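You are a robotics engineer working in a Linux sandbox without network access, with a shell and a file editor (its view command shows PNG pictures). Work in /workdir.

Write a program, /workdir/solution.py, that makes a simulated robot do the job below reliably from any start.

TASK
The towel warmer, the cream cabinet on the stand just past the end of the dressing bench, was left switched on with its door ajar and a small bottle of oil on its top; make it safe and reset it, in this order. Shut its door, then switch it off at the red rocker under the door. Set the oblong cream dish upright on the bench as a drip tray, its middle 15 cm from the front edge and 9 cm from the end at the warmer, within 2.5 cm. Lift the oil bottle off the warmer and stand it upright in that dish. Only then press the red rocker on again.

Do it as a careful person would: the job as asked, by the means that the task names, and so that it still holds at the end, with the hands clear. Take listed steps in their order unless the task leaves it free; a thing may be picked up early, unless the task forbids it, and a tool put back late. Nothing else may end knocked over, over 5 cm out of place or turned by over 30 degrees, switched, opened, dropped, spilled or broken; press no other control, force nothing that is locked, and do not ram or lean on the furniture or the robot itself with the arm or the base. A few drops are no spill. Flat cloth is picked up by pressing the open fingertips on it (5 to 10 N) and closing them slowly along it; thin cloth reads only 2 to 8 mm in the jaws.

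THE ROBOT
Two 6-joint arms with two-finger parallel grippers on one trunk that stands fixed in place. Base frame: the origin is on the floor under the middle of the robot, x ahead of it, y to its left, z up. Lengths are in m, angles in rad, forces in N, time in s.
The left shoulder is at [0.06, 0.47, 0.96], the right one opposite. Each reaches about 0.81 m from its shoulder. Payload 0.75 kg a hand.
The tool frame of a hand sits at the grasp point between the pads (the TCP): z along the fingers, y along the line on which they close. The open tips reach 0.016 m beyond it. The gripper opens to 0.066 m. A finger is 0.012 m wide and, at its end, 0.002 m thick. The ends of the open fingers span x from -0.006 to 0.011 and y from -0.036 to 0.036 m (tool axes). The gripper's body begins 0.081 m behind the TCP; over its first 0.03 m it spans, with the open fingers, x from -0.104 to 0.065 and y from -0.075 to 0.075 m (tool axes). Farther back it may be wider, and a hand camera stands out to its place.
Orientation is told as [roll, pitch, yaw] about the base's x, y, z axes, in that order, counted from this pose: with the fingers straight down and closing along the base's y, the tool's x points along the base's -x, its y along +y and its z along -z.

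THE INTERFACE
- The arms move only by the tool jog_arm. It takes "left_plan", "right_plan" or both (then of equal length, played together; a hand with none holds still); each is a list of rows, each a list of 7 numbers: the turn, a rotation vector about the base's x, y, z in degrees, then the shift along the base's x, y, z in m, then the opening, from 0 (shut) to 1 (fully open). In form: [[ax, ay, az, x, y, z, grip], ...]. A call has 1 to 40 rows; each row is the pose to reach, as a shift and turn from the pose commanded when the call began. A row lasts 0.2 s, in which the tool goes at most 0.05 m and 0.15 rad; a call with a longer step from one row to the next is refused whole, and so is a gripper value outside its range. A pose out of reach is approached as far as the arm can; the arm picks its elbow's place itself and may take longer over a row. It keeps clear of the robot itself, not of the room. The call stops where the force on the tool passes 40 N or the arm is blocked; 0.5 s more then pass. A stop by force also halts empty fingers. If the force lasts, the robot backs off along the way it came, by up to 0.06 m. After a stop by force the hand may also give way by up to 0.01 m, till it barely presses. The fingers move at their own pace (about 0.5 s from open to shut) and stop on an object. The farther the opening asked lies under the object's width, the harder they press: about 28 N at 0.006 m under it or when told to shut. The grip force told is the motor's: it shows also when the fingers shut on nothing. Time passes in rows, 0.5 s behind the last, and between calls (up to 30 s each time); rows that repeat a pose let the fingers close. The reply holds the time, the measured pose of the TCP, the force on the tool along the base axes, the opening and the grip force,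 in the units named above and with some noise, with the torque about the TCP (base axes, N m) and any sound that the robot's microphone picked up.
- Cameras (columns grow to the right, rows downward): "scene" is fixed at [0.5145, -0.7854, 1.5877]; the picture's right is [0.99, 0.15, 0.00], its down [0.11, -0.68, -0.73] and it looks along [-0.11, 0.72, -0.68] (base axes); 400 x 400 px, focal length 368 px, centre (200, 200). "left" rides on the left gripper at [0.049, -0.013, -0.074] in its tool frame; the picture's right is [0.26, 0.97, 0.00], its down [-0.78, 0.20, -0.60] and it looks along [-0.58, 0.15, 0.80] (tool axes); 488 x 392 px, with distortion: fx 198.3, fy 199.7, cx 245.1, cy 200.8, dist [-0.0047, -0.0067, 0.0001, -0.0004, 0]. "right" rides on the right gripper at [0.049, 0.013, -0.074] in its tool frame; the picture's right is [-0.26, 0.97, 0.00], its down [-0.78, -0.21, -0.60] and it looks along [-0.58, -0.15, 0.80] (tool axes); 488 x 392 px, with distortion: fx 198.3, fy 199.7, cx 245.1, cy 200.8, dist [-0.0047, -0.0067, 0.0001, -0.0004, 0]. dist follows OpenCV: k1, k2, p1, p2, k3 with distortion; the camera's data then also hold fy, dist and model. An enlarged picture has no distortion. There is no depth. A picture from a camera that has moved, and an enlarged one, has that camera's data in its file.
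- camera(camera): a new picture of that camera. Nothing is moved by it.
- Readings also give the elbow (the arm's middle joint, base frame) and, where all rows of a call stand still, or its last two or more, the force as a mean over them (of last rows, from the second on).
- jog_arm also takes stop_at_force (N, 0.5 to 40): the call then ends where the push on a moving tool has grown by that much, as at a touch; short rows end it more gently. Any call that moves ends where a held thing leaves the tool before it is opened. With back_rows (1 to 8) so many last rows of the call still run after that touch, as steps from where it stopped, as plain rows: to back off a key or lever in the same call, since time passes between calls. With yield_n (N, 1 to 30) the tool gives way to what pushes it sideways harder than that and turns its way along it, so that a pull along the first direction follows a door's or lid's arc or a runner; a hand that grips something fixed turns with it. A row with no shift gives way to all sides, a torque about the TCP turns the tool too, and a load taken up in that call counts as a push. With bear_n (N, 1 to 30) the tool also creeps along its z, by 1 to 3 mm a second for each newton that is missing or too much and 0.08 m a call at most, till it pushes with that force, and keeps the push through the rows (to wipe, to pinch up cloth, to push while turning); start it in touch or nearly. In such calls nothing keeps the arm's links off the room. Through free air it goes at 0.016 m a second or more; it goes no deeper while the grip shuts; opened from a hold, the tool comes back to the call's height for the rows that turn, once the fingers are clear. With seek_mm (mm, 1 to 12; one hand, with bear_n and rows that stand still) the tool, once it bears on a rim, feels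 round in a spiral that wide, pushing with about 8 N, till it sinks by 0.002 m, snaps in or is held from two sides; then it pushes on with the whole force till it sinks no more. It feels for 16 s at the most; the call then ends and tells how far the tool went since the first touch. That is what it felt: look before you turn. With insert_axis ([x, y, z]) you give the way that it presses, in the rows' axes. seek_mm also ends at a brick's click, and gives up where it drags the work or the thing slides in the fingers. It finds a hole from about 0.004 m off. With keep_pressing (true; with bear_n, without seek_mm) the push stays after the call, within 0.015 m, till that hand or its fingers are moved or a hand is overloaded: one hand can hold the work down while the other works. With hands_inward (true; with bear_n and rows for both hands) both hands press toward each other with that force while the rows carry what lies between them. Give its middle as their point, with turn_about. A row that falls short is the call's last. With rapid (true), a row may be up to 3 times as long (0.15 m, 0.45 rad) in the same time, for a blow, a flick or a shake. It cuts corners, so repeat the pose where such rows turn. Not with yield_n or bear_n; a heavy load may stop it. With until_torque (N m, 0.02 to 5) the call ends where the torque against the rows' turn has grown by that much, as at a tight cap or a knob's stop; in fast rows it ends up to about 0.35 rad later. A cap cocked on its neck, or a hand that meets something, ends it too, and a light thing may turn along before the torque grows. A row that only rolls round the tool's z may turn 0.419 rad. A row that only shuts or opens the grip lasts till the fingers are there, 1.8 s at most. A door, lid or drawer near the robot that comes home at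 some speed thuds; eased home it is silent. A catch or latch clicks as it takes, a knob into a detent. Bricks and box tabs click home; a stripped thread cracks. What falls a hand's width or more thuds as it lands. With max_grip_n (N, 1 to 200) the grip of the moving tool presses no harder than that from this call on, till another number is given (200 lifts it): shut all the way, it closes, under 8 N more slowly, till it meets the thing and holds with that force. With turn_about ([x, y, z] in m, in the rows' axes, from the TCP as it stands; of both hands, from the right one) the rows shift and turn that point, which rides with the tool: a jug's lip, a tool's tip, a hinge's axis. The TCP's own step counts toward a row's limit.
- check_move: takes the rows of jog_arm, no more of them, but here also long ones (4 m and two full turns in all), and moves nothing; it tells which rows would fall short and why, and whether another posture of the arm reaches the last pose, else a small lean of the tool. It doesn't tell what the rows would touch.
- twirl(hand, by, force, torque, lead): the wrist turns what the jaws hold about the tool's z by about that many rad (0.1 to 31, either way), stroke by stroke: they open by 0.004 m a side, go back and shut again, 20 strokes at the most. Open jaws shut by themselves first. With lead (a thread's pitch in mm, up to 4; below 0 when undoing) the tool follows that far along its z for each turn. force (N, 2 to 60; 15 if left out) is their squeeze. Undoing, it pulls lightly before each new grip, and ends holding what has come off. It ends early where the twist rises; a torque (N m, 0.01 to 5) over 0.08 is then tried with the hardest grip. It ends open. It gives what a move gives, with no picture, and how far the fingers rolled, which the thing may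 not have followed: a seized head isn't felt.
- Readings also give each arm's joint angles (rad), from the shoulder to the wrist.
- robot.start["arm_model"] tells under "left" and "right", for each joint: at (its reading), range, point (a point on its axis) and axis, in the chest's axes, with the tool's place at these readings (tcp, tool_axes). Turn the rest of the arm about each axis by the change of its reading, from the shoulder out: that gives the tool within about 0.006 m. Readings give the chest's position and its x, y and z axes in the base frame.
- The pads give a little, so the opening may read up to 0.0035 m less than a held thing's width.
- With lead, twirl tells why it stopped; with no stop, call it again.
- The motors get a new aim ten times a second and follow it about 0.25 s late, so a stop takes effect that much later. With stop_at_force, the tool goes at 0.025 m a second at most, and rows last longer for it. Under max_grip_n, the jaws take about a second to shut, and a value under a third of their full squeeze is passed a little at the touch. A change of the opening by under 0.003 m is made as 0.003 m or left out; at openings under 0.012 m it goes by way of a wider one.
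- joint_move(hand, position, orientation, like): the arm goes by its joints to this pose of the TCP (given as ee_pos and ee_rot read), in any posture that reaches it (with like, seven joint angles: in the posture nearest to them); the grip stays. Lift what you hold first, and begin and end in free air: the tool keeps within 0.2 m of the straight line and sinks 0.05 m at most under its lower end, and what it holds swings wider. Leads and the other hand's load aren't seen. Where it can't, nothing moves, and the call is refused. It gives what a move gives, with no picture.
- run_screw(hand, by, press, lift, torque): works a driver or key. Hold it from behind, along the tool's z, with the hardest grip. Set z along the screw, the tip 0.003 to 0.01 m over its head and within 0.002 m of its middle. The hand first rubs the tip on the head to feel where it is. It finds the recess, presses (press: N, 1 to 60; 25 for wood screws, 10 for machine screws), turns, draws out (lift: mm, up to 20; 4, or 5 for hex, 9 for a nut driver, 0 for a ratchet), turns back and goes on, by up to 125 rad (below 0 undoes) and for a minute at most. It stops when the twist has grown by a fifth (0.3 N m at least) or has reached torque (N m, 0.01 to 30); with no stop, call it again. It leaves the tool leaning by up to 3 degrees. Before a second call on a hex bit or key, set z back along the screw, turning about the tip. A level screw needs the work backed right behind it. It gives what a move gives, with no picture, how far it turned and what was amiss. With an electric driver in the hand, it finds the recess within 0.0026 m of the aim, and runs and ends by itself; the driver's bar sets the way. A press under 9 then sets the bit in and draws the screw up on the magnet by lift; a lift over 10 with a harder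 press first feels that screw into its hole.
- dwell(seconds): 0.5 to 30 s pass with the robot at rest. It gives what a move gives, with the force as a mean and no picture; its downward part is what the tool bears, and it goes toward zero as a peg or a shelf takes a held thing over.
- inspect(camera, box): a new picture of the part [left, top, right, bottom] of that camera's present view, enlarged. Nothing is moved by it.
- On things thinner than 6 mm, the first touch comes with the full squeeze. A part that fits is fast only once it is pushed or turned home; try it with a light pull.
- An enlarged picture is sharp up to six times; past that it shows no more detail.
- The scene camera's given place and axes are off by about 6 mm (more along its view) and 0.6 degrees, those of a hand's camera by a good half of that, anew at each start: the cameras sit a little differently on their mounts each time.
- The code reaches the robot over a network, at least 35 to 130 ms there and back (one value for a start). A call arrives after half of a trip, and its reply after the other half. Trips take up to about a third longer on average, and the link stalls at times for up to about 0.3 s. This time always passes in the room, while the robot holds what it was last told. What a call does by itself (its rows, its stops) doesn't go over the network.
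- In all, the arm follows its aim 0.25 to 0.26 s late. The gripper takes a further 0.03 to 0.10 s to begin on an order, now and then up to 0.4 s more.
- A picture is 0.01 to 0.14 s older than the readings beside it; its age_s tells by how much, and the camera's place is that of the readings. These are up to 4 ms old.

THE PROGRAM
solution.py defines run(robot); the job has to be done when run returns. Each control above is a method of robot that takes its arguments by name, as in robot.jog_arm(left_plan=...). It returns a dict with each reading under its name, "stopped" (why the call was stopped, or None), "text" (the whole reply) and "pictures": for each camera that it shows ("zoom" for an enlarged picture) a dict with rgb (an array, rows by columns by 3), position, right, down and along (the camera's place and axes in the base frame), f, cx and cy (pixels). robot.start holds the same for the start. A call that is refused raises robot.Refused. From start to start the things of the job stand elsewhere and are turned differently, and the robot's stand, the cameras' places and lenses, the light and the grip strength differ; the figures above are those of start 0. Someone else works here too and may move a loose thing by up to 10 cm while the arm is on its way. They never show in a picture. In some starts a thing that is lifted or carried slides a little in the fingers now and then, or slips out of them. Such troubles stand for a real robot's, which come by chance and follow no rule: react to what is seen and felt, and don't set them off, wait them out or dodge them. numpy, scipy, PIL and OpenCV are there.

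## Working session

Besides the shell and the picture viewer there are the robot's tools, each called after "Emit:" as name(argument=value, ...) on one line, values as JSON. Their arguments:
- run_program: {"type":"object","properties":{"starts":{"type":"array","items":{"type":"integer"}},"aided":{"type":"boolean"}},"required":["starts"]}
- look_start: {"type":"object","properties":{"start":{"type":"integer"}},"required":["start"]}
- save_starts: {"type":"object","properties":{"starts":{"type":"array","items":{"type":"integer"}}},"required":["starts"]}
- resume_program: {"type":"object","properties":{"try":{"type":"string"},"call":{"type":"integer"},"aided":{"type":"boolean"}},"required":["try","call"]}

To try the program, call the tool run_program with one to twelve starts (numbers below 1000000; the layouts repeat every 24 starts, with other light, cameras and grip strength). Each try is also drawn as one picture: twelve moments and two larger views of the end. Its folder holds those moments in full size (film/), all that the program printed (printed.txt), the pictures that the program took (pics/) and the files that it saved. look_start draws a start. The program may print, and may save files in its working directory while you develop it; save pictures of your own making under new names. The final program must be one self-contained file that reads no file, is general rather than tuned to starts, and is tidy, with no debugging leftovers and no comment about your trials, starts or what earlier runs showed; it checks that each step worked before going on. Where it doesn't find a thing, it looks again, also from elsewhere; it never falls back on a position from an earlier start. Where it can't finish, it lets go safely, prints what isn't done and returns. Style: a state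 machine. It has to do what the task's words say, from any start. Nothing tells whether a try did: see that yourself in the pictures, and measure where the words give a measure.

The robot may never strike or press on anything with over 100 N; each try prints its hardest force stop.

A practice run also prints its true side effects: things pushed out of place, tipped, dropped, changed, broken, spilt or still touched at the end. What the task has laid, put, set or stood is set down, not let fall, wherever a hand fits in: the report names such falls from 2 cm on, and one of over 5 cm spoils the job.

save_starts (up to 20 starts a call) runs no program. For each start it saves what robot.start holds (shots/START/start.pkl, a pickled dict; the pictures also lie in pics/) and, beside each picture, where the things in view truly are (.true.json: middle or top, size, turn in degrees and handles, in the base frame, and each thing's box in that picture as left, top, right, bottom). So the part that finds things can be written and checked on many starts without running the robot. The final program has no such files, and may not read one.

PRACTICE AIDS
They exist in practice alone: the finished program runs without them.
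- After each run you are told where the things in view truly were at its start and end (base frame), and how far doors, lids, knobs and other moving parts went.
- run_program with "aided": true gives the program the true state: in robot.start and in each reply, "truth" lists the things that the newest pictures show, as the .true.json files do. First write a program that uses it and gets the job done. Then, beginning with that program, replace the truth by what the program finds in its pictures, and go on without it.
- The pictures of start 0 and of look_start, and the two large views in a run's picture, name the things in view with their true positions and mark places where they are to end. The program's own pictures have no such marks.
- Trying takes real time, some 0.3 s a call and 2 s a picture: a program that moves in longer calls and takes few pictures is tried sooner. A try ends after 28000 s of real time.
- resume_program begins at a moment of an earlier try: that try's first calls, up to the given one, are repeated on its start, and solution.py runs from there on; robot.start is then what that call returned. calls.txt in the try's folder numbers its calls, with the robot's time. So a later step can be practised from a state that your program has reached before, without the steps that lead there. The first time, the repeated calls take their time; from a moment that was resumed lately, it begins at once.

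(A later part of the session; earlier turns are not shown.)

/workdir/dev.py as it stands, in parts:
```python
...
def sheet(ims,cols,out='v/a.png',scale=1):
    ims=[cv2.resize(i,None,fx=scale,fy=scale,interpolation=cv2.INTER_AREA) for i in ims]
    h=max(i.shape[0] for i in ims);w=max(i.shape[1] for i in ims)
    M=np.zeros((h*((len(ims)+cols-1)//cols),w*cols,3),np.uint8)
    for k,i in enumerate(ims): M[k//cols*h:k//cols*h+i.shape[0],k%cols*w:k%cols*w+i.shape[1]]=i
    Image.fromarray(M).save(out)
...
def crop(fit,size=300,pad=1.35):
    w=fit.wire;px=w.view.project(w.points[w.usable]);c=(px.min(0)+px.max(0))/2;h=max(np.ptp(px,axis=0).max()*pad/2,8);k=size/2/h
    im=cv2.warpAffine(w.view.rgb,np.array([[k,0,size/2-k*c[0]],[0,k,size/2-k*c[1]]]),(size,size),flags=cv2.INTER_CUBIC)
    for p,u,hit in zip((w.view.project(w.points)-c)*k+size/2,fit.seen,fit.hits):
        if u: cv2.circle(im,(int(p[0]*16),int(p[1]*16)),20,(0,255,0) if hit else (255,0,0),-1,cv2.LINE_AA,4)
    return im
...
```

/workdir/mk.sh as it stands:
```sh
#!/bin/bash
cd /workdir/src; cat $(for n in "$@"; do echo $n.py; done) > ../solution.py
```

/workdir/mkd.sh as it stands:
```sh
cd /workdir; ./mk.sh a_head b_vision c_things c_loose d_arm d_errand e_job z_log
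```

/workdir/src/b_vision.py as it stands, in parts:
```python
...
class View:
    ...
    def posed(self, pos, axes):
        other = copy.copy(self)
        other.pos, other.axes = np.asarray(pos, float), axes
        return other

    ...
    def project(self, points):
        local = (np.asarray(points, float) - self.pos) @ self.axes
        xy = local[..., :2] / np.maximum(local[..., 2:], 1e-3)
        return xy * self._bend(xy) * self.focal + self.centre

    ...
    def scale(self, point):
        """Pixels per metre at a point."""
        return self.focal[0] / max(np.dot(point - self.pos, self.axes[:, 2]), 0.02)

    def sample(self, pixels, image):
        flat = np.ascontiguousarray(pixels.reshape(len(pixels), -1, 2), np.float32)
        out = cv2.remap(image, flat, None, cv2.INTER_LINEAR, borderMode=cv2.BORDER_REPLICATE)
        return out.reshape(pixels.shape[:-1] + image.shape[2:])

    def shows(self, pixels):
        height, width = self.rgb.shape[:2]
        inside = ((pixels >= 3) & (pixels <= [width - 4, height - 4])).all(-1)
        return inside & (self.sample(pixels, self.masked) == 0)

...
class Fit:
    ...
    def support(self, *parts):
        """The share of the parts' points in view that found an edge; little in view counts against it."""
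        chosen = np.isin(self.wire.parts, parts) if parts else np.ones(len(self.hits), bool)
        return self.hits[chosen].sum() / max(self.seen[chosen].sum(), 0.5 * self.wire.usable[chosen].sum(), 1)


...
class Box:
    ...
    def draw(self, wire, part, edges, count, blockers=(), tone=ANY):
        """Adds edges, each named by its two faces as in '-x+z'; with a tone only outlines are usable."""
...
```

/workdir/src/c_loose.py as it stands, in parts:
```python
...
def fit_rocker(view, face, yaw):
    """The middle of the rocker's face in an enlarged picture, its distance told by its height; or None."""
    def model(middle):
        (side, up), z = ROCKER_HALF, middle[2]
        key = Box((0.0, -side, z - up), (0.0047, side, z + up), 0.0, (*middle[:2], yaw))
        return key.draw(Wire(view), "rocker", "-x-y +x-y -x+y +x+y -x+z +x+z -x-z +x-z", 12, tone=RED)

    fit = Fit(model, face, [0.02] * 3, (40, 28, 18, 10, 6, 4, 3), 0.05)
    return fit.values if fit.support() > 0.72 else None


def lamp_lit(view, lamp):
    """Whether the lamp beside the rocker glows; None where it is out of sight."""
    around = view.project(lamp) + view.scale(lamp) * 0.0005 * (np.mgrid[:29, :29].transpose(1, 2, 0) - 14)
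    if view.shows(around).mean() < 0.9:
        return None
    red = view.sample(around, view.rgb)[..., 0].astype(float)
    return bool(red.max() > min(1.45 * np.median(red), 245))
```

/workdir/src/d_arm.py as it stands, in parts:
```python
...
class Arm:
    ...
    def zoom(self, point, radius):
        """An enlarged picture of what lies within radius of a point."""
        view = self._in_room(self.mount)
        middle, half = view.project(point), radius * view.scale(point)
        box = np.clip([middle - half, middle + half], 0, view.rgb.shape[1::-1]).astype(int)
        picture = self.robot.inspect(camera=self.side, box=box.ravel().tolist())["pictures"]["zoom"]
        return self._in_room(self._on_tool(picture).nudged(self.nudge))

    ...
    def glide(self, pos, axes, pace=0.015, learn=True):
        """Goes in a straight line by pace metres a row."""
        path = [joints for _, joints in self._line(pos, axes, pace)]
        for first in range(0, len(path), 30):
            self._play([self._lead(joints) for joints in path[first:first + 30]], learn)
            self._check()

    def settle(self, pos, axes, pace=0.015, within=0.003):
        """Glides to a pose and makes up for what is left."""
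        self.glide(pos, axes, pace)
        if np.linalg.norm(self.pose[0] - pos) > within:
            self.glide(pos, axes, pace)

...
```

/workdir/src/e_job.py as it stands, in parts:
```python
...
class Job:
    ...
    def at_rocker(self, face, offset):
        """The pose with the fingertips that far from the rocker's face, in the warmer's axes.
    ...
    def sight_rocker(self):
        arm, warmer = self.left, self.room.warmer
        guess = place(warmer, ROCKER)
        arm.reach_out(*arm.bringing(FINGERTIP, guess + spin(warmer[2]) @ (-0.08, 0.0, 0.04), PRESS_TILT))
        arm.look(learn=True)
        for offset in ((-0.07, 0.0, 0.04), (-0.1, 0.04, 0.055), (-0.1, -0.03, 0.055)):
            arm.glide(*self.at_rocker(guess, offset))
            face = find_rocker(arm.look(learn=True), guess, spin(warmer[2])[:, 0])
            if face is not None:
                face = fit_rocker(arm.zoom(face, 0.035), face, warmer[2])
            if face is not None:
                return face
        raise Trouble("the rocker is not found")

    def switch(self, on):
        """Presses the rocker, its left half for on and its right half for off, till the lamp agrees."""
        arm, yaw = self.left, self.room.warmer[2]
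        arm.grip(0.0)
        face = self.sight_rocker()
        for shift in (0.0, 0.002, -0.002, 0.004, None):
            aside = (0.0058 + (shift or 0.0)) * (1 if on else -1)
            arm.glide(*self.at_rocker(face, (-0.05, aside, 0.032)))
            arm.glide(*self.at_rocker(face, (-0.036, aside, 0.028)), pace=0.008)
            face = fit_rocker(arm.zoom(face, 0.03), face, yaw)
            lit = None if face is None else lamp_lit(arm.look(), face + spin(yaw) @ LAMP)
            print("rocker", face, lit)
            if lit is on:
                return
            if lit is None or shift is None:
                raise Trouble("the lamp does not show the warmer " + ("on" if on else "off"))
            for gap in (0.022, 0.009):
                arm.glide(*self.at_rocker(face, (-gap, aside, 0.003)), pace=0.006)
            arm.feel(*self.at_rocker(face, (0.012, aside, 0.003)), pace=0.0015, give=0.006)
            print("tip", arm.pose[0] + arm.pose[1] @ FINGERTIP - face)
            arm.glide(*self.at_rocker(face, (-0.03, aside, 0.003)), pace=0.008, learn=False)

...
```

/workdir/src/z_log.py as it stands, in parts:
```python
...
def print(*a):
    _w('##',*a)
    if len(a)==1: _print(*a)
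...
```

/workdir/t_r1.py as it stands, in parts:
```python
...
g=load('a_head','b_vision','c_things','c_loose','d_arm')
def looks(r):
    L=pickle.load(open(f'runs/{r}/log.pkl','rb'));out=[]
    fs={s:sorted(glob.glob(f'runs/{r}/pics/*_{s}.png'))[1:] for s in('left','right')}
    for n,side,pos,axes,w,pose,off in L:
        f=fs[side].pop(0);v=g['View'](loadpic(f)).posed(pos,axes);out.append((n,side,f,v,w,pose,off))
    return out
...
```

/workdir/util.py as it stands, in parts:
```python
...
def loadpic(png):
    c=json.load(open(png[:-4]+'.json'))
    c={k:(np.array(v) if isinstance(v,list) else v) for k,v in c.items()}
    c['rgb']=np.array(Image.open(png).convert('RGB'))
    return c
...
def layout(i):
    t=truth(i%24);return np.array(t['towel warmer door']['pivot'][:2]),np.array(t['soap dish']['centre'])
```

```bash
cd /workdir && for s in 13 2; do sed -n '/===== switch_off/,$p' runs/014_start$s/log.txt | cut -c1-170 | head -40; done; cat > t_q1.py <<'E'
from dev import *
ims=[]
for s in (13,2,9,6):
    fs=sorted(glob.glob(f'runs/014_start{s}/pics/*zoom.png'))[8:11]
    ims+=[loadpic(f)['rgb'] for f in fs]
sheet(ims,3,scale=.8)
E
python3 t_q1.py
```

```text
===== switch_off
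[40] t=34.6 l grip p=[0.3009 0.4683 1.1615]  w=0.0 F=[-5.6, -0.7, -8.5] 
[42] t=39.8 l glide p=[0.376  0.137  0.8796] err=[-0.2  0.9 -0.1] rot=0.5 w=0.0 F=[-7.4, 8.5, 6.1] 
[43] look left off=[-0.7 -0.2 -0.2  1.5 -0.6  1.8]
[44] t=42.8 l glide p=[0.3816 0.1269 0.879 ] err=[ 0.  -0.9 -0.3] rot=0.2 w=0.0 F=[-3.2, 10.2, 5.6] 
[45] look left off=[-0.8 -0.1 -0.1  1.8 -1.   1.7]
[46] zoom left off=[-0.8 -0.1 -0.1  1.8 -1.   1.7]
[47] t=44.4 l glide p=[0.3521 0.167  0.892 ] err=[ 0.  -1.1 -2.3] rot=1.1 w=0.0 F=[6.5, -10.9, -7.5] 
[48] look left off=[-0.9 -0.1 -0.1  1.8 -1.   1.6]
[49] zoom left off=[-0.9 -0.1 -0.1  1.8 -1.   1.6]
[50] t=46.1 l glide p=[0.4057 0.1273 0.8724] err=[-1.4  0.3 -2.3] rot=1.2 w=0.0 F=[-7.2, 9.5, 5.0] 
[51] t=47.1 l glide p=[0.4209 0.1289 0.8698] err=[-0.3  2.1 -0.8] rot=0.5 w=0.0 F=[-7.2, 10.6, 4.8] 
[52] zoom left off=[-0.9 -0.1 -0.1  1.8 -1.   1.6]
## rocker None None
## switch off: the lamp does not show the warmer off
===== clear_hands
[53] t=49.9 l glide p=[0.3759 0.1385 0.8913] err=[-0.6 -0.3  0.8] rot=0.2 w=0.0 F=[6.5, -9.6, -11.0] 
[54] t=53.5 l glide p=[0.2255 0.2971 1.1583] err=[-0.3  1.  -1.7] rot=0.7 w=0.0 F=[-6.3, 7.2, -11.2] 
===== switch_off
[56] t=56.3 l grip p=[0.3007 0.4722 1.1619]  w=0.0 F=[-8.3, -1.3, -12.0] 
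[58] t=61.5 l glide p=[0.3722 0.1333 0.8784] err=[-4.  -2.8 -1.3] rot=1.3 w=0.0 F=[-7.2, 7.4, 5.3] 
[59] look left off=[-1.  -0.  -0.   1.9 -1.   1.5]
[60] t=64.6 l glide p=[0.384  0.1322 0.8781] err=[ 2.4  4.4 -1.1] rot=1.0 w=0.0 F=[-4.1, 11.0, 5.3] 
[61] look left off=[-1.  -0.  -0.   1.9 -1.1  1.5]
[62] zoom left off=[-1.  -0.  -0.   1.9 -1.1  1.5]
[63] t=66.1 l glide p=[0.353  0.1682 0.8918] err=[ 1.   0.  -2.5] rot=0.8 w=0.0 F=[6.3, -9.9, -9.2] 
[64] look left off=[-1.  -0.  -0.   1.9 -1.1  1.5]
[65] zoom left off=[-1.  -0.  -0.   1.9 -1.1  1.5]
[66] t=67.9 l glide p=[0.4072 0.1269 0.8727] err=[ 0.4  0.3 -1.2] rot=0.5 w=0.0 F=[-7.0, 10.5, 5.1] 
[67] t=68.9 l glide p=[0.4207 0.1271 0.8701] err=[-0.2  0.6  0.2] rot=0.5 w=0.0 F=[-7.5, 9.2, 5.7] 
[68] zoom left off=[-1.  -0.  -0.   1.9 -1.1  1.5]
## rocker None None
## switch off: the lamp does not show the warmer off
===== clear_hands
[69] t=71.7 l glide p=[0.3739 0.1364 0.8898] err=[-2.3 -0.9 -0.9] rot=0.3 w=0.0 F=[6.3, -9.3, -10.5] 
[70] t=75.3 l glide p=[0.2261 0.2969 1.1604] err=[1.5 1.9 0.4] rot=0.8 w=0.0 F=[-6.5, 5.5, -11.8] 
===== switch_off
[72] t=78.1 l grip p=[0.3049 0.4688 1.1609]  w=0.0 F=[5.0, -0.7, 5.6] 
[74] t=83.3 l glide p=[0.3755 0.141  0.8797] err=[-0.7  4.9 -0.1] rot=1.1 w=0.0 F=[-7.2, 8.6, 5.2] 
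[75] look left off=[-1.  -0.  -0.   1.9 -1.1  1.5]
===== switch_off
[36] t=31.3 l grip p=[0.298  0.4712 1.1581]  w=0.0 F=[10.4, -0.5, 6.3] 
[38] t=36.9 l glide p=[0.4825 0.1386 0.8816] err=[0.2 3.2 1.9] rot=0.6 w=0.0 F=[-8.5, 7.7, 6.3] 
[39] look left off=[ 0.1  0.   0.  -1.3  0.   0.4]
[40] t=39.5 l glide p=[0.4897 0.1288 0.8748] err=[ 0.5  0.2 -4.4] rot=0.5 w=0.0 F=[-7.7, 11.7, 5.7] 
[41] look left off=[ 0.1 -0.  -0.  -1.3 -0.   0.3]
[42] zoom left off=[ 0.1 -0.  -0.  -1.3 -0.   0.3]
[43] t=40.6 l glide p=[0.5062 0.1225 0.8697] err=[-1.2 -2.3 -0.6] rot=0.4 w=0.0 F=[-10.9, 10.4, 5.4] 
[44] t=41.6 l glide p=[0.5212 0.125  0.8663] err=[-0.2  0.2  0. ] rot=0.0 w=0.0 F=[-10.4, 10.5, 5.3] 
[45] zoom left off=[ 0.1 -0.  -0.  -1.3 -0.   0.3]
## rocker [0.5745 0.1282 0.8326] True
[47] t=43.5 l glide p=[0.5381 0.1254 0.842 ] err=[0.4 0.4 1.3] rot=0.6 w=0.0 F=[-11.2, 8.2, 6.3] 
[48] t=44.6 l glide p=[0.5517 0.1251 0.8403] err=[ 1.   0.2 -0.5] rot=0.8 w=0.0 F=[-11.8, 9.9, 6.1] 
[49] t=45.4 l _play p=[0.553  0.1256 0.8392] lag=[-0.2  0.5 -1.1] w=0.0 F=[-11.5, 9.5, 6.9] 
[50] t=46.1 l _play p=[0.5542 0.1253 0.8401] lag=[-0.4  0.3 -0.3] w=0.0 F=[-11.5, 9.6, 6.3] 
[51] t=46.9 l _play p=[0.5553 0.1259 0.8391] lag=[-0.7  0.8 -1.3] w=0.0 F=[-12.8, 9.3, 6.3] 
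[52] t=47.6 l _play p=[0.5571 0.1254 0.839 ] lag=[-0.3  0.3 -1.5] w=0.0 F=[-12.3, 10.0, 6.2] 
      truth switch [0.578, 0.13, 0.834] 6.1
[53] t=48.4 l _play p=[0.5583 0.1253 0.8397] lag=[-0.6  0.3 -0.8] w=0.0 F=[-14.6, 11.4, 6.3] 
      truth switch [0.578, 0.13, 0.834] -7.0
[54] t=49.1 l _play p=[0.5588 0.1248 0.8399] lag=[-1.5 -0.2 -0.6] w=0.0 F=[-12.8, 9.9, 4.6]  heard: click
[54] t=49.1 l feel p=[0.5588 0.1248 0.8399] err=[-12.9  -0.1  -0.9] rot=0.4 w=0.0 F=[-12.8, 9.9, 4.6]  heard: click
## tip [-0.0009 -0.006   0.0021]
[55] t=50.4 l glide p=[0.5293 0.127  0.8352] err=[-0.4  2.1 -5.5] rot=0.4 w=0.0 F=[12.1, -9.8, -11.9] 
[56] t=51.6 l glide p=[0.5079 0.1239 0.8624] err=[-1.8  0.9 -7.4] rot=0.5 w=0.0 F=[10.4, -10.9, -10.3] 
[57] t=52.7 l glide p=[0.5227 0.1243 0.8651] err=[-1.1  1.3 -0.7] rot=0.4 w=0.0 F=[-11.5, 11.1, 5.9] 
[58] zoom left off=[ 0.1 -0.  -0.  -1.3 -0.   0.3]
## rocker [0.5712 0.1275 0.8329] None
## switch off: the lamp does not show the warmer off
===== clear_hands
[60] t=55.4 l glide p=[0.4779 0.1313 0.8882] err=[-0.4 -2.8  2.3] rot=0.5 w=0.0 F=[9.3, -9.1, -11.4] 
[61] t=59.0 l glide p=[0.2519 0.323  1.1627] err=[5.5 4.1 2.7] rot=2.0 w=0.0 F=[-6.3, 5.6, -11.7] 
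===== switch_off
[63] t=61.6 l grip p=[0.2957 0.4673 1.1614]  w=0.0 F=[11.0, -1.3, 10.4] 
[65] t=67.1 l glide p=[0.4804 0.1355 0.878 ] err=[-1.9  0.1 -1.7] rot=0.5 w=0.0 F=[-10.1, 7.7, 6.9] 
[66] look left off=[-0.   0.   0.  -1.3 -0.2  0.2]
[67] t=69.8 l glide p=[0.4887 0.1302 0.8773] err=[-0.4  1.5 -1.9] rot=0.5 w=0.0 F=[-7.3, 10.9, 6.0] 
[68] look left off=[ 0.   0.1  0.1 -1.3 -0.2  0.2]
[69] zoom left off=[ 0.   0.1  0.1 -1.3 -0.2  0.2]
[70] t=71.1 l glide p=[0.5065 0.1255 0.8739] err=[2.9 1.2 3.4] rot=0.7 w=0.0 F=[-10.1, 10.4, 5.1] 
```

View /workdir/v/a.png

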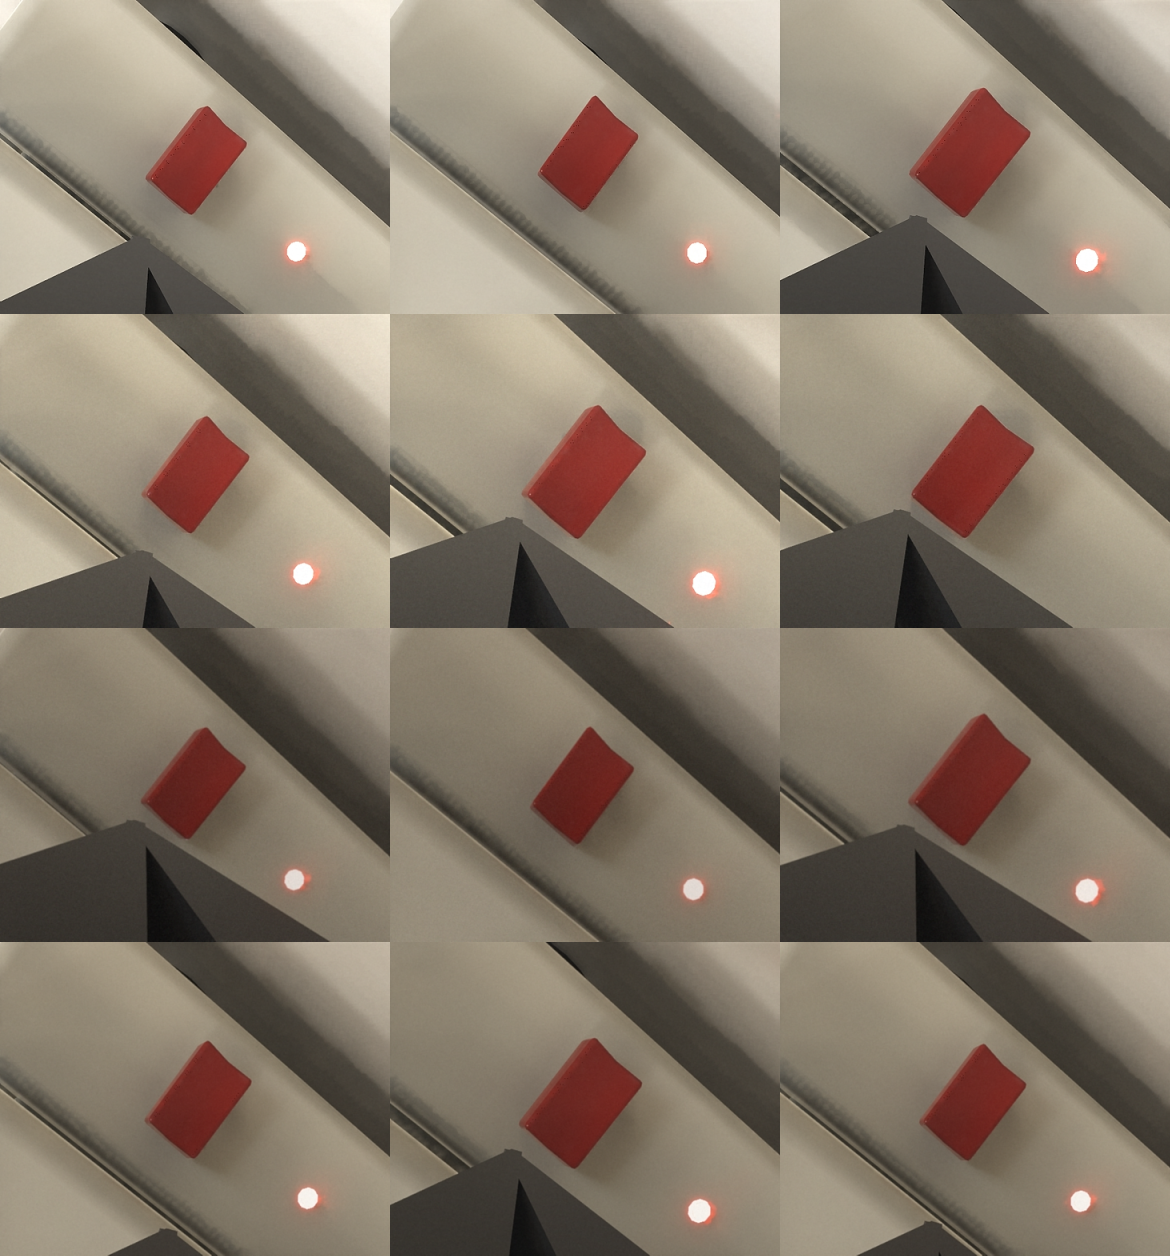

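```bash
cd /workdir && cat > t_q3.py <<'E'
from t_r1 import *
import re
def zooms(r):
    """posed zoom views, by the nearest look at the same pose"""
    L=looks(r);out=[]
    for z in sorted(glob.glob(f'runs/{r}/pics/*zoom.png')):
        c=loadpic(z)
        for n,side,f,v,w,pose,off in L:
            k=loadpic(f)
            if side=='left' and np.linalg.norm(k['position']-c['position'])<3e-4 and abs(int(f[-12:-9])-int(z[-12:-9]))==1:
                out.append((z,g['View'](c).posed(v.pos,v.axes),v));break
    return out
def allz(runs):
    out=[]
    for r in runs:
        s=int(r.split('start')[1]);px,py=layout(s)[0]
        for z,zv,v in zooms(r):
            face=g['find_rocker'](v,np.array([px+.012,py-.358,.834]),np.array([1.,0,0]))
            if face is None: print('none',z);continue
            im=v.rgb[...,0].astype(float);lamp=v.project(face+[0.006,0.0355,0]).astype(int)
            pat=im[lamp[1]-8:lamp[1]+8,lamp[0]-8:lamp[0]+8]
            out.append((z,zv,v,face,pat.max()>min(1.45*np.median(pat),250)))
    return out
if __name__=='__main__':
    Z=allz([f'014_start{s}' for s in(13,2,9,6)]+['013_start7','013_start19'])
    pickle.dump([(z,zv.pos,zv.axes,face,lit) for z,zv,v,face,lit in Z],open('rock.pkl','wb'))
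    ims=[]
    for z,zv,v,face,lit in Z:
        def model(m):
            return g['Box']((0,-.0066,m[2]-.0104),(.0047,.0066,m[2]+.0104),0,(*m[:2],0)).draw(g['Wire'](zv),'r',"-x-y +x-y -x+y +x+y -x+z +x+z -x-z +x-z",12,tone=g['RED'])
        f=g['Fit'](model,face,[.02]*3,(40,28,18,10,6,4,3),.05);print(z,lit,f.values,round(f.support(),2));ims.append(crop(f,300))
    sheet(ims[:20],5)
E
python3 t_q3.py
```

```text
runs/014_start13/pics/052_zoom.png True [0.4769 0.1287 0.8363] 0.67
runs/014_start13/pics/071_zoom.png True [0.4758 0.1277 0.8361] 0.67
runs/014_start13/pics/074_zoom.png True [0.4722 0.129  0.8367] 0.77
runs/014_start13/pics/090_zoom.png True [0.4759 0.1273 0.8361] 0.65
runs/014_start2/pics/048_zoom.png True [0.5722 0.1279 0.8332] 0.85
runs/014_start2/pics/051_zoom.png True [0.5746 0.1282 0.8325] 0.9
runs/014_start2/pics/066_zoom.png False [0.5712 0.1273 0.8329] 0.81
runs/014_start2/pics/080_zoom.png False [0.5683 0.1275 0.8333] 0.73
runs/014_start2/pics/083_zoom.png False [0.5708 0.1277 0.8323] 0.81
runs/014_start2/pics/097_zoom.png False [0.5696 0.1277 0.833 ] 0.77
runs/014_start2/pics/100_zoom.png False [0.571  0.1276 0.8324] 0.83
runs/014_start9/pics/050_zoom.png True [0.6291 0.14   0.8362] 0.9
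runs/014_start9/pics/057_zoom.png True [0.6283 0.1395 0.8364] 0.88
runs/014_start9/pics/070_zoom.png True [0.6272 0.1378 0.8361] 0.92
runs/014_start9/pics/074_zoom.png True [0.627  0.1373 0.8358] 0.9
runs/014_start9/pics/087_zoom.png True [0.6251 0.136  0.836 ] 0.92
runs/014_start6/pics/051_zoom.png True [0.6182 0.179  0.8323] 0.75
runs/014_start6/pics/067_zoom.png True [0.6194 0.1809 0.8324] 0.77
runs/014_start6/pics/083_zoom.png True [0.6214 0.1833 0.8327] 0.77
runs/013_start7/pics/047_zoom.png True [0.5299 0.2919 0.8365] 0.96
runs/013_start7/pics/050_zoom.png True [0.5305 0.2913 0.8358] 0.94
runs/013_start7/pics/070_zoom.png False [0.5301 0.2917 0.836 ] 0.94
runs/013_start7/pics/088_zoom.png False [0.5307 0.2914 0.8356] 0.69
runs/013_start7/pics/246_zoom.png False [0.5302 0.2889 0.8361] 0.88
runs/013_start7/pics/249_zoom.png False [0.5289 0.2897 0.8357] 0.71
runs/013_start7/pics/263_zoom.png True [0.5302 0.289  0.8358] 0.92
runs/013_start19/pics/049_zoom.png True [0.5202 0.1681 0.8356] 0.67
runs/013_start19/pics/052_zoom.png True [0.5199 0.1686 0.8358] 0.67
runs/013_start19/pics/071_zoom.png False [0.5189 0.17   0.8357] 0.71
runs/013_start19/pics/240_zoom.png False [0.5204 0.172  0.8362] 0.71
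runs/013_start19/pics/243_zoom.png False [0.5196 0.1726 0.8365] 0.75
runs/013_start19/pics/262_zoom.png False [0.5187 0.1726 0.836 ] 0.77
runs/013_start19/pics/282_zoom.png False [0.52   0.1725 0.8358] 0.69
runs/013_start19/pics/301_zoom.png False [0.5191 0.173  0.8362] 0.88
runs/013_start19/pics/324_zoom.png False [0.519  0.1728 0.8359] 0.73
runs/013_start19/pics/333_zoom.png False [0.5191 0.1721 0.8367] 0.71
runs/013_start19/pics/354_zoom.png True [0.5211 0.1703 0.8362] 0.67
```

View /workdir/v/a.png

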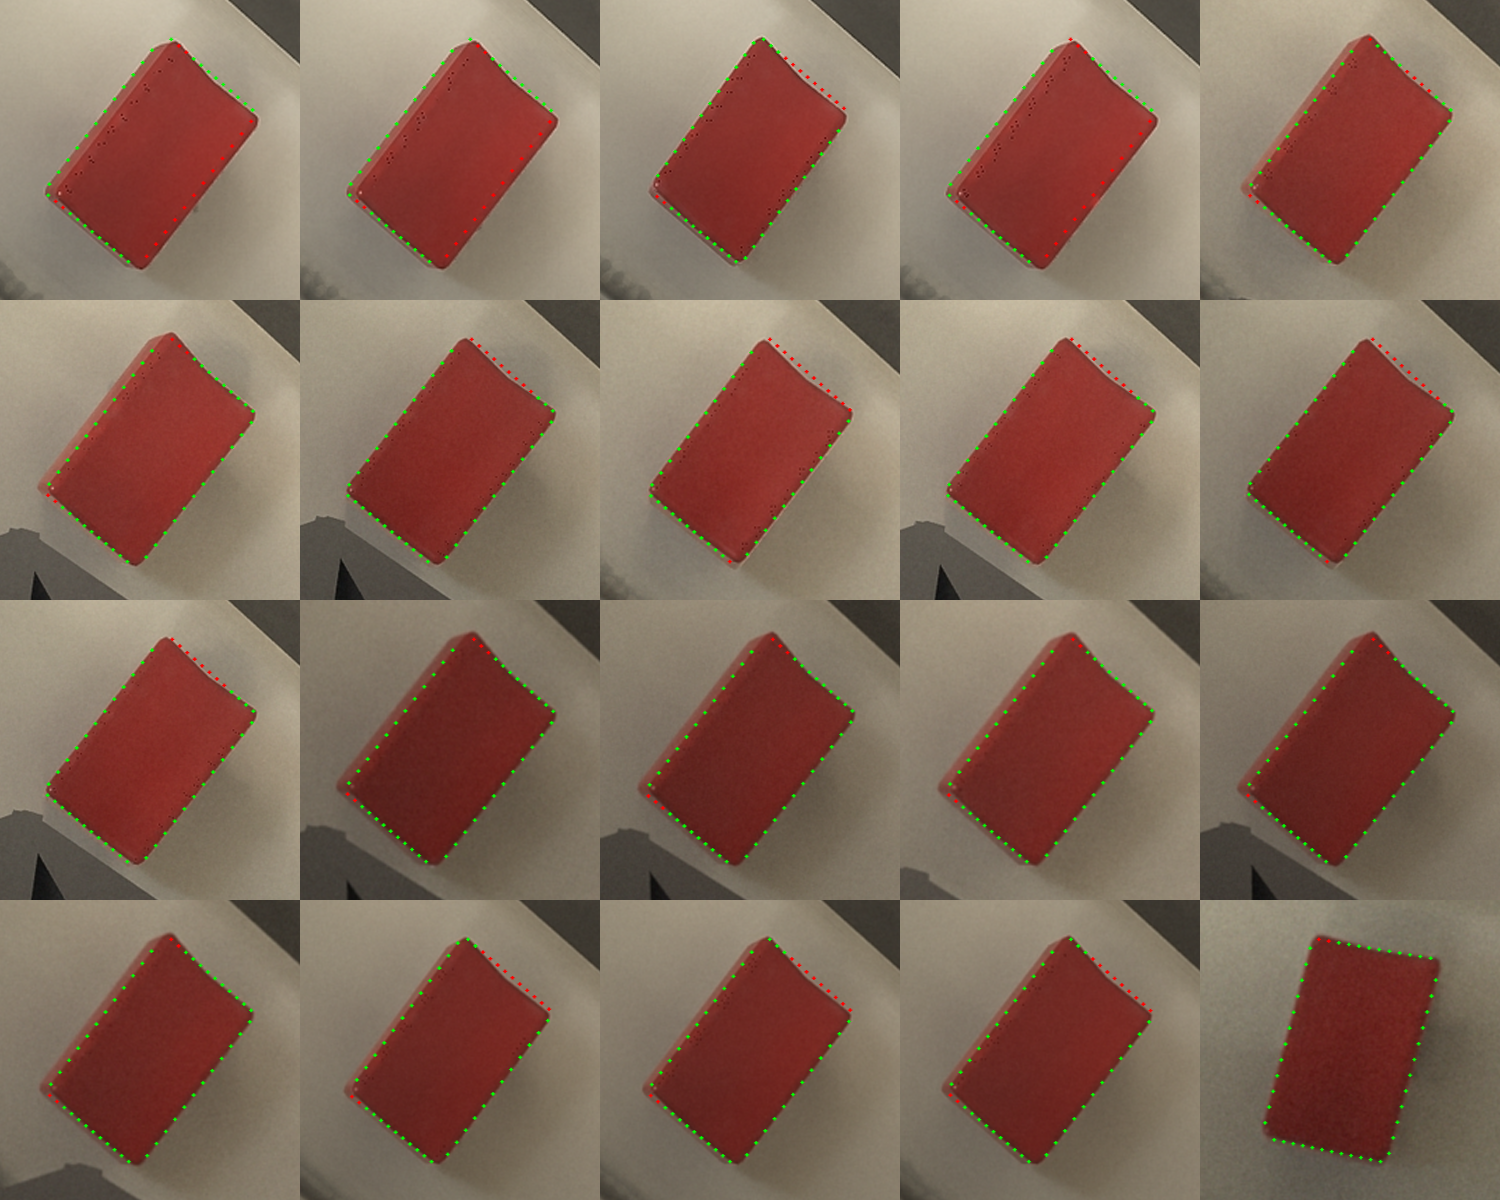

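```bash
cd /workdir && cat > t_q4.py <<'E'
from t_q3 import *
ims=[]
for s in (13,2,9,6):
  r=f'014_start{s}';px,py=layout(s)[0]
  for n,side,f,v,w,(p,A),off in looks(r)[1:]:
    v=v.posed(v.pos,v.axes)
    t=v.posed((v.pos-p)@A,A.T@v.axes);g['hide_fingers'](t,w);v.masked=t.masked
    face=g['find_rocker'](v,np.array([px+.012,py-.358,.834]),np.array([1.,0,0]))
    if face is None: print(s,n,None);continue
    lamp=face+[.006,.0355,0]
    around=v.project(lamp)+v.scale(lamp)*0.0005*(np.mgrid[:29,:29].transpose(1,2,0)-14)
    red=v.sample(around,v.rgb)[...,0].astype(float)
    print(s,n,((p+A@[-.0016,0,.0158]-face)*1e3).round(0),v.shows(around).mean().round(2),red.max(),np.median(red))
    if s==9:
        im=v.rgb.copy();im[v.masked>0]=im[v.masked>0]*[1,1,.5]+[0,0,120]
        cv2.rectangle(im,tuple(around[0,0].astype(int)),tuple(around[-1,-1].astype(int)),(0,255,0));ims.append(im)
sheet(ims[:6],3)
E
python3 t_q4.py
```

```text
13 43 [-90.  -9.  38.] 1.0 255.0 186.0
13 45 [-79.  -5.  37.] 1.0 255.0 207.0
13 48 [-108.   34.   50.] 1.0 255.0 201.0
13 59 [-94.  -8.  37.] 1.0 255.0 197.0
13 61 [-76.   2.  36.] 1.0 255.0 186.0
13 64 [-107.   36.   50.] 1.0 255.0 208.0
13 75 [-89.   0.  39.] 1.0 255.0 212.0
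13 77 [-78.  -0.  38.] 1.0 255.0 220.0
13 80 [-107.   36.   51.] 1.0 255.0 213.0
2 39 [-81.   1.  42.] 1.0 255.0 187.0
2 41 [-70.  -1.  37.] 1.0 255.0 216.0
2 46 [-39.  -5.  28.] 0.91 255.0 187.0
2 59 [-38.  -6.  27.] 0.85 189.0 178.0
2 66 [-84.  -2.  38.] 1.0 191.0 181.0
2 68 [-71.   1.  39.] 1.0 195.0 183.0
2 73 [-42.  -6.  28.] 0.87 190.0 178.0
2 80 [-83.   1.  39.] 1.0 175.0 165.0
2 82 [-72.  -5.  41.] 1.0 194.0 182.0
2 87 [-41.  -7.  27.] 0.8 181.0 172.0
9 41 [-85. -15.  37.] 1.0 250.0 164.0
9 43 [-71. -10.  34.] 0.61 255.0 171.0
9 46 [-100.   28.   46.] 1.0 245.0 160.0
9 51 [-37.  -5.  28.] 0.65 255.0 161.0
9 58 [-87. -12.  35.] 1.0 253.0 165.0
9 60 [-71.  -9.  39.] 0.93 253.0 167.0
9 65 [-34.  -4.  27.] 0.65 235.0 146.0
9 72 [-85.  -9.  39.] 1.0 252.0 163.0
9 74 [-71.  -3.  33.] 0.67 250.0 161.0
9 79 [-35.  -5.  27.] 0.67 255.0 164.0
6 42 [-82.   8.  43.] 1.0 255.0 166.0
6 44 [-72.   7.  40.] 1.0 255.0 163.0
6 55 [-86.   3.  41.] 1.0 249.0 156.0
6 57 [-71.   4.  41.] 1.0 255.0 180.0
6 68 [-87.  -1.  40.] 1.0 255.0 166.0
6 70 [-69.   2.  44.] 1.0 255.0 166.0
```

View /workdir/v/a.png

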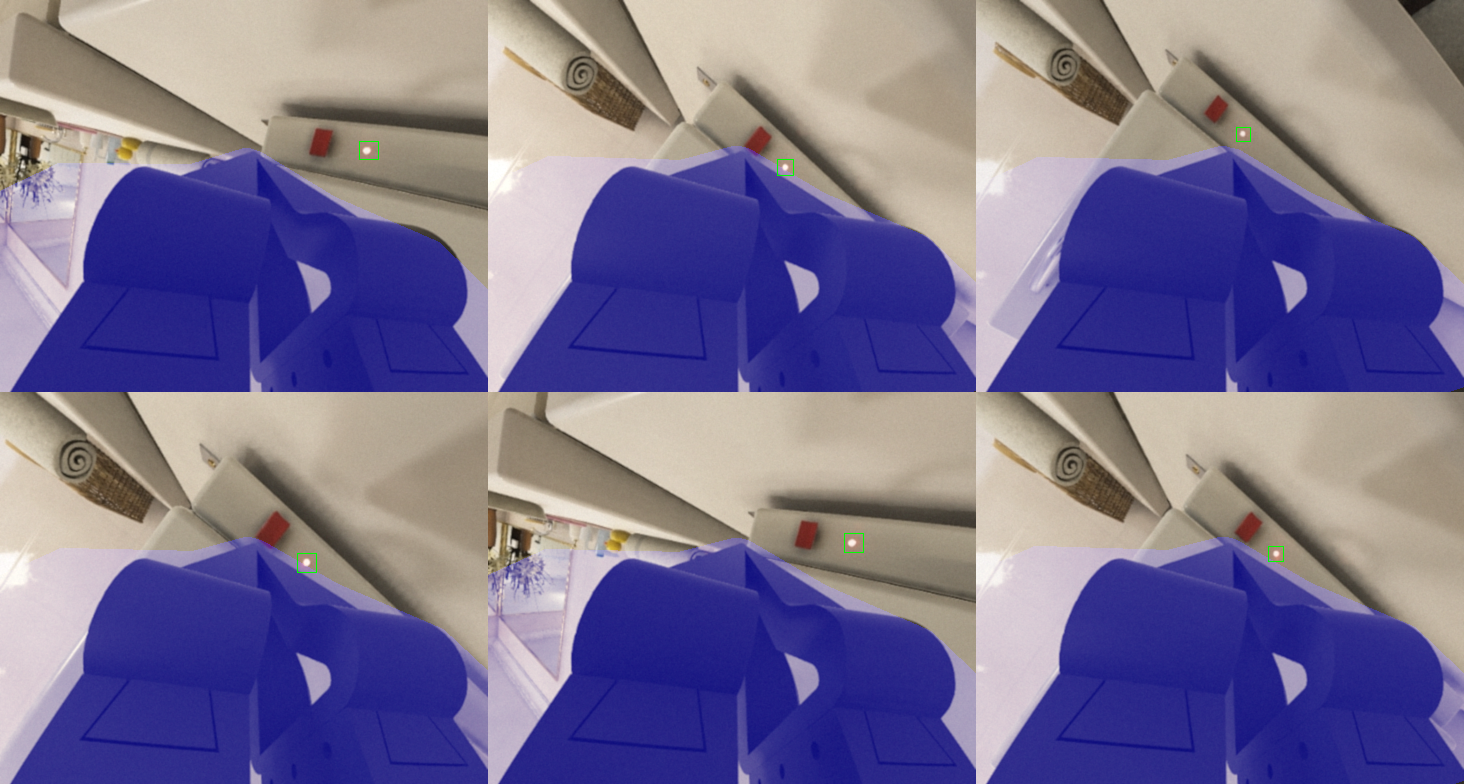

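```bash
cd /workdir && cat > t_q4.py <<'E'
from t_q3 import *
rows=[]
for r in sorted(glob.glob('runs/01[1-9]_start*')):
  r=r[5:];s=int(r.split('start')[1]);px,py=layout(s)[0]
  try: L=looks(r)
  except Exception as e: print(r,e);continue
  for n,side,f,v,w,(p,A),off in L:
    if side!='left' or abs(p[2]-.87)>.03 or w>.005: continue
    t=v.posed((v.pos-p)@A,A.T@v.axes);g['hide_fingers'](t,w);v.masked=t.masked
    face=g['find_rocker'](v,np.array([px+.012,py-.358,.834]),np.array([1.,0,0]))
    if face is None: continue
    lamp=face+[.006,.0355,0]
    around=v.project(lamp)+v.scale(lamp)*0.0005*(np.mgrid[:25,:25].transpose(1,2,0)-12)
    if v.shows(around).mean()<.9: continue
    c=v.sample(around,v.rgb).reshape(-1,3).astype(float);m=np.median(c,0)
    rows.append((s,n,*m,*c.max(0),np.maximum(c-m,0).sum(1).max(),np.percentile(np.abs(c-m).sum(1),97)))
rows=np.array(rows);rows=rows[rows[:,8].argsort()];print(rows[:40].astype(int));print(len(rows))
E
python3 t_q4.py
```

```text
[[  2  66 181 171 148 188 177 153  17  14]
 [ 19 141 137 132 116 143 138 122  18  13]
 [ 19  63 131 127 112 138 134 118  20  17]
 [  2  80 165 155 134 172 163 141  22  15]
 [ 19 210 145 140 123 153 148 130  23  18]
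 [ 19  36 131 126 110 139 135 118  24  22]
 [ 19 270 134 130 113 143 138 121  25  20]
 [ 19 233 135 131 115 144 139 123  25  19]
 [ 19 298 145 140 122 153 149 130  25  17]
 [  7 216 133 127 110 143 136 118  25  19]
 [ 19 291 139 134 118 147 143 127  26  20]
 [ 19 158 158 153 134 167 162 143  26  22]
 [ 19 303 126 122 107 135 131 115  26  20]
 [  2  82 182 171 148 191 180 157  27  19]
 [ 19 215 128 124 109 137 134 117  27  21]
 [  7 164 134 127 110 142 137 119  27  23]
 [ 19 252 139 135 118 149 144 127  28  20]
 [  7 221 123 118 102 133 128 112  30  25]
 [ 19 139 148 144 126 159 155 136  32  22]
 [  2  68 183 172 149 194 184 160  34  20]
 [  2  73 178 167 145 190 180 155  35  23]
 [  2  43 182 171 149 194 185 161  37  39]
 [  7  78 124 118 102 137 131 116  40  31]
 [ 13  77 230 187 165 255 255 252 180 175]
 [ 13  80 219 184 163 255 254 251 194 190]
 [  2  41 220 186 161 255 255 255 198 194]
 [ 13  75 216 183 162 255 255 255 204 202]
 [ 13  64 210 184 163 255 255 251 204 202]
 [  2  41 219 180 156 255 255 255 210 206]
 [ 13  45 213 179 158 255 255 252 211 209]
 [  2 236 218 178 155 255 255 255 214 211]
 [ 13 127 215 176 157 255 255 255 217 215]
 [ 13  44 210 176 156 255 255 255 223 219]
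 [ 13  48 204 177 157 255 255 253 225 221]
 [ 13 122 210 173 153 255 255 255 229 226]
 [  2 111 220 168 146 255 255 255 231 228]
 [  2  27 209 172 149 255 255 254 232 230]
 [  2 140 209 172 150 255 255 255 234 232]
 [  2  93 210 171 149 255 255 255 235 233]
 [ 13  82 211 169 150 255 255 255 235 232]]
112
```

```bash
cd /workdir && python3 - <<'E'
p='src/c_loose.py';s=open(p).read()
old=s[s.index('    around = view.project(lamp)'):]
new='''    around = view.project(lamp) + view.scale(lamp) * 0.0005 * (np.mgrid[:25, :25].reshape(2, -1).T - 12)
    if view.shows(around).mean() < 0.85:
        return None
    colours = view.sample(around, view.rgb).astype(float)
    return bool((colours - np.median(colours, 0)).sum(1).max() > 90)

'''
s=s.replace(old,new).replace('fit.support() > 0.72 else None','fit.support() > 0.45 else None')
open(p,'w').write(s)
p='src/e_job.py';s=open(p).read()
s=s.replace('((-0.07, 0.0, 0.04), (-0.1, 0.04, 0.055), (-0.1, -0.03, 0.055))','((-0.075, 0.012, 0.05), (-0.1, 0.04, 0.06), (-0.1, -0.015, 0.07))')
s=s.replace('''            arm.glide(*self.at_rocker(face, (-0.05, aside, 0.032)))
            arm.glide(*self.at_rocker(face, (-0.036, aside, 0.028)), pace=0.008)
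''','''            arm.glide(*self.at_rocker(face, (-0.055, 0.012, 0.043)))
            arm.settle(*self.at_rocker(face, (-0.04, 0.008, 0.036)), pace=0.008)
''')
open(p,'w').write(s)
E
./mkd.sh
```

```text
(no output)
```

Emit:
run_program(starts=[13,2,9,6], aided=true)

```text
start 13: the program ran to its end; ended at 320 s after 281 calls; force stops 0; side effects: none; picture: runs/015_start13/film.png
truly, at the start (base frame, m): towel warmer door middle [0.388, 0.293, 0.999], turned to 25.0 degrees (shut 0.0, open 110.0); soap dish middle [0.458, -0.288, 0.862], turned 180.0 degrees; oil dropper bottle middle [0.53, 0.19, 1.18], turned 180.0 degrees; lid middle [0.53, 0.19, 1.214], turned -180.0 degrees
truly, at the end (base frame, m): towel warmer door middle [0.477, 0.279, 0.999], turned to 0.0 degrees (shut 0.0, open 110.0); towel warmer switch middle [0.478, 0.13, 0.834], turned to 7.0 degrees (shut -7.0, open 7.0); soap dish middle [0.503, -0.185, 0.862], turned 179.0 degrees; oil dropper bottle middle [0.504, -0.187, 0.898], turned 135.0 degrees
truly, parts that move: towel warmer door turns from 0 (shut) to 110 (open) degrees: 25 at the start, 0 to 25 on the way, 0 at the end; towel warmer switch turns from -7 (shut) to 7 (open) degrees: 7 at the start, -7 to 7 on the way, 7 at the end; bench top left drawer slides from 0 (shut) to 430 (open) mm: 0 at the start, 0 to 0 on the way, 0 at the end
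take stock: the bottle is not found standing
done

start 2: the program ran to its end; ended at 242 s after 229 calls; force stops 0; side effects: none; picture: runs/015_start2/film.png
truly, at the start (base frame, m): towel warmer door middle [0.488, 0.293, 0.999], turned to 25.0 degrees (shut 0.0, open 110.0); soap dish middle [0.537, -0.203, 0.862], turned 180.0 degrees; dressing bench top top [0.84, -0.86, 0.85], turned -180.0 degrees; oil dropper bottle middle [0.63, 0.19, 1.18], turned 180.0 degrees; lid middle [0.63, 0.19, 1.214], turned -180.0 degrees
truly, at the end (base frame, m): towel warmer door middle [0.577, 0.279, 0.999], turned to 0.0 degrees (shut 0.0, open 110.0); towel warmer switch middle [0.578, 0.13, 0.834], turned to 7.0 degrees (shut -7.0, open 7.0); soap dish middle [0.605, -0.184, 0.862], turned -180.0 degrees; oil dropper bottle middle [0.605, -0.189, 0.899], turned 143.0 degrees
truly, parts that move: towel warmer door turns from 0 (shut) to 110 (open) degrees: 25 at the start, 0 to 25 on the way, 0 at the end; towel warmer switch turns from -7 (shut) to 7 (open) degrees: 7 at the start, -7 to 7 on the way, 7 at the end; bench top left drawer slides from 0 (shut) to 430 (open) mm: 0 at the start, 0 to 0 on the way, 0 at the end
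done

start 9: the program ran to its end; ended at 282 s after 234 calls; force stops 0; side effects: none; picture: runs/015_start9/film.png
truly, at the start (base frame, m): towel warmer door middle [0.538, 0.293, 0.999], turned to 25.0 degrees (shut 0.0, open 110.0); soap dish middle [0.545, -0.335, 0.862], turned -180.0 degrees; dressing bench top top [0.89, -0.86, 0.85], turned -180.0 degrees; oil dropper bottle middle [0.68, 0.19, 1.18], turned 180.0 degrees
truly, at the end (base frame, m): towel warmer door middle [0.627, 0.279, 0.999], turned to 0.0 degrees (shut 0.0, open 110.0); towel warmer switch middle [0.628, 0.13, 0.834], turned to 7.0 degrees (shut -7.0, open 7.0); soap dish middle [0.653, -0.183, 0.862], turned -180.0 degrees; oil dropper bottle middle [0.654, -0.185, 0.898], turned 146.0 degrees
truly, parts that move: towel warmer door turns from 0 (shut) to 110 (open) degrees: 25 at the start, 0 to 25 on the way, 0 at the end; towel warmer switch turns from -7 (shut) to 7 (open) degrees: 7 at the start, -7 to 7 on the way, 7 at the end; bench top left drawer slides from 0 (shut) to 430 (open) mm: 0 at the start, 0 to 0 on the way, 0 at the end
done

start 6: the program ran to its end; ended at 250 s after 232 calls; force stops 0; side effects: none; picture: runs/015_start6/film.png
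truly, at the start (base frame, m): towel warmer door middle [0.538, 0.343, 0.999], turned to 25.0 degrees (shut 0.0, open 110.0); soap dish middle [0.558, -0.358, 0.862], turned 180.0 degrees; dressing bench top top [0.89, -0.81, 0.85], turned -180.0 degrees; oil dropper bottle middle [0.68, 0.24, 1.18], turned 180.0 degrees; lid middle [0.68, 0.24, 1.214], turned -180.0 degrees
truly, at the end (base frame, m): towel warmer door middle [0.627, 0.329, 0.999], turned to 0.0 degrees (shut 0.0, open 110.0); towel warmer switch middle [0.628, 0.18, 0.834], turned to 7.0 degrees (shut -7.0, open 7.0); soap dish middle [0.652, -0.132, 0.862], turned -179.0 degrees; oil dropper bottle middle [0.652, -0.135, 0.898], turned 145.0 degrees
truly, parts that move: towel warmer door turns from 0 (shut) to 110 (open) degrees: 25 at the start, 0 to 25 on the way, 0 at the end; towel warmer switch turns from -7 (shut) to 7 (open) degrees: 7 at the start, -7 to 7 on the way, 7 at the end; bench top left drawer slides from 0 (shut) to 430 (open) mm: 0 at the start, 0 to 0 on the way, 0 at the end
done
```

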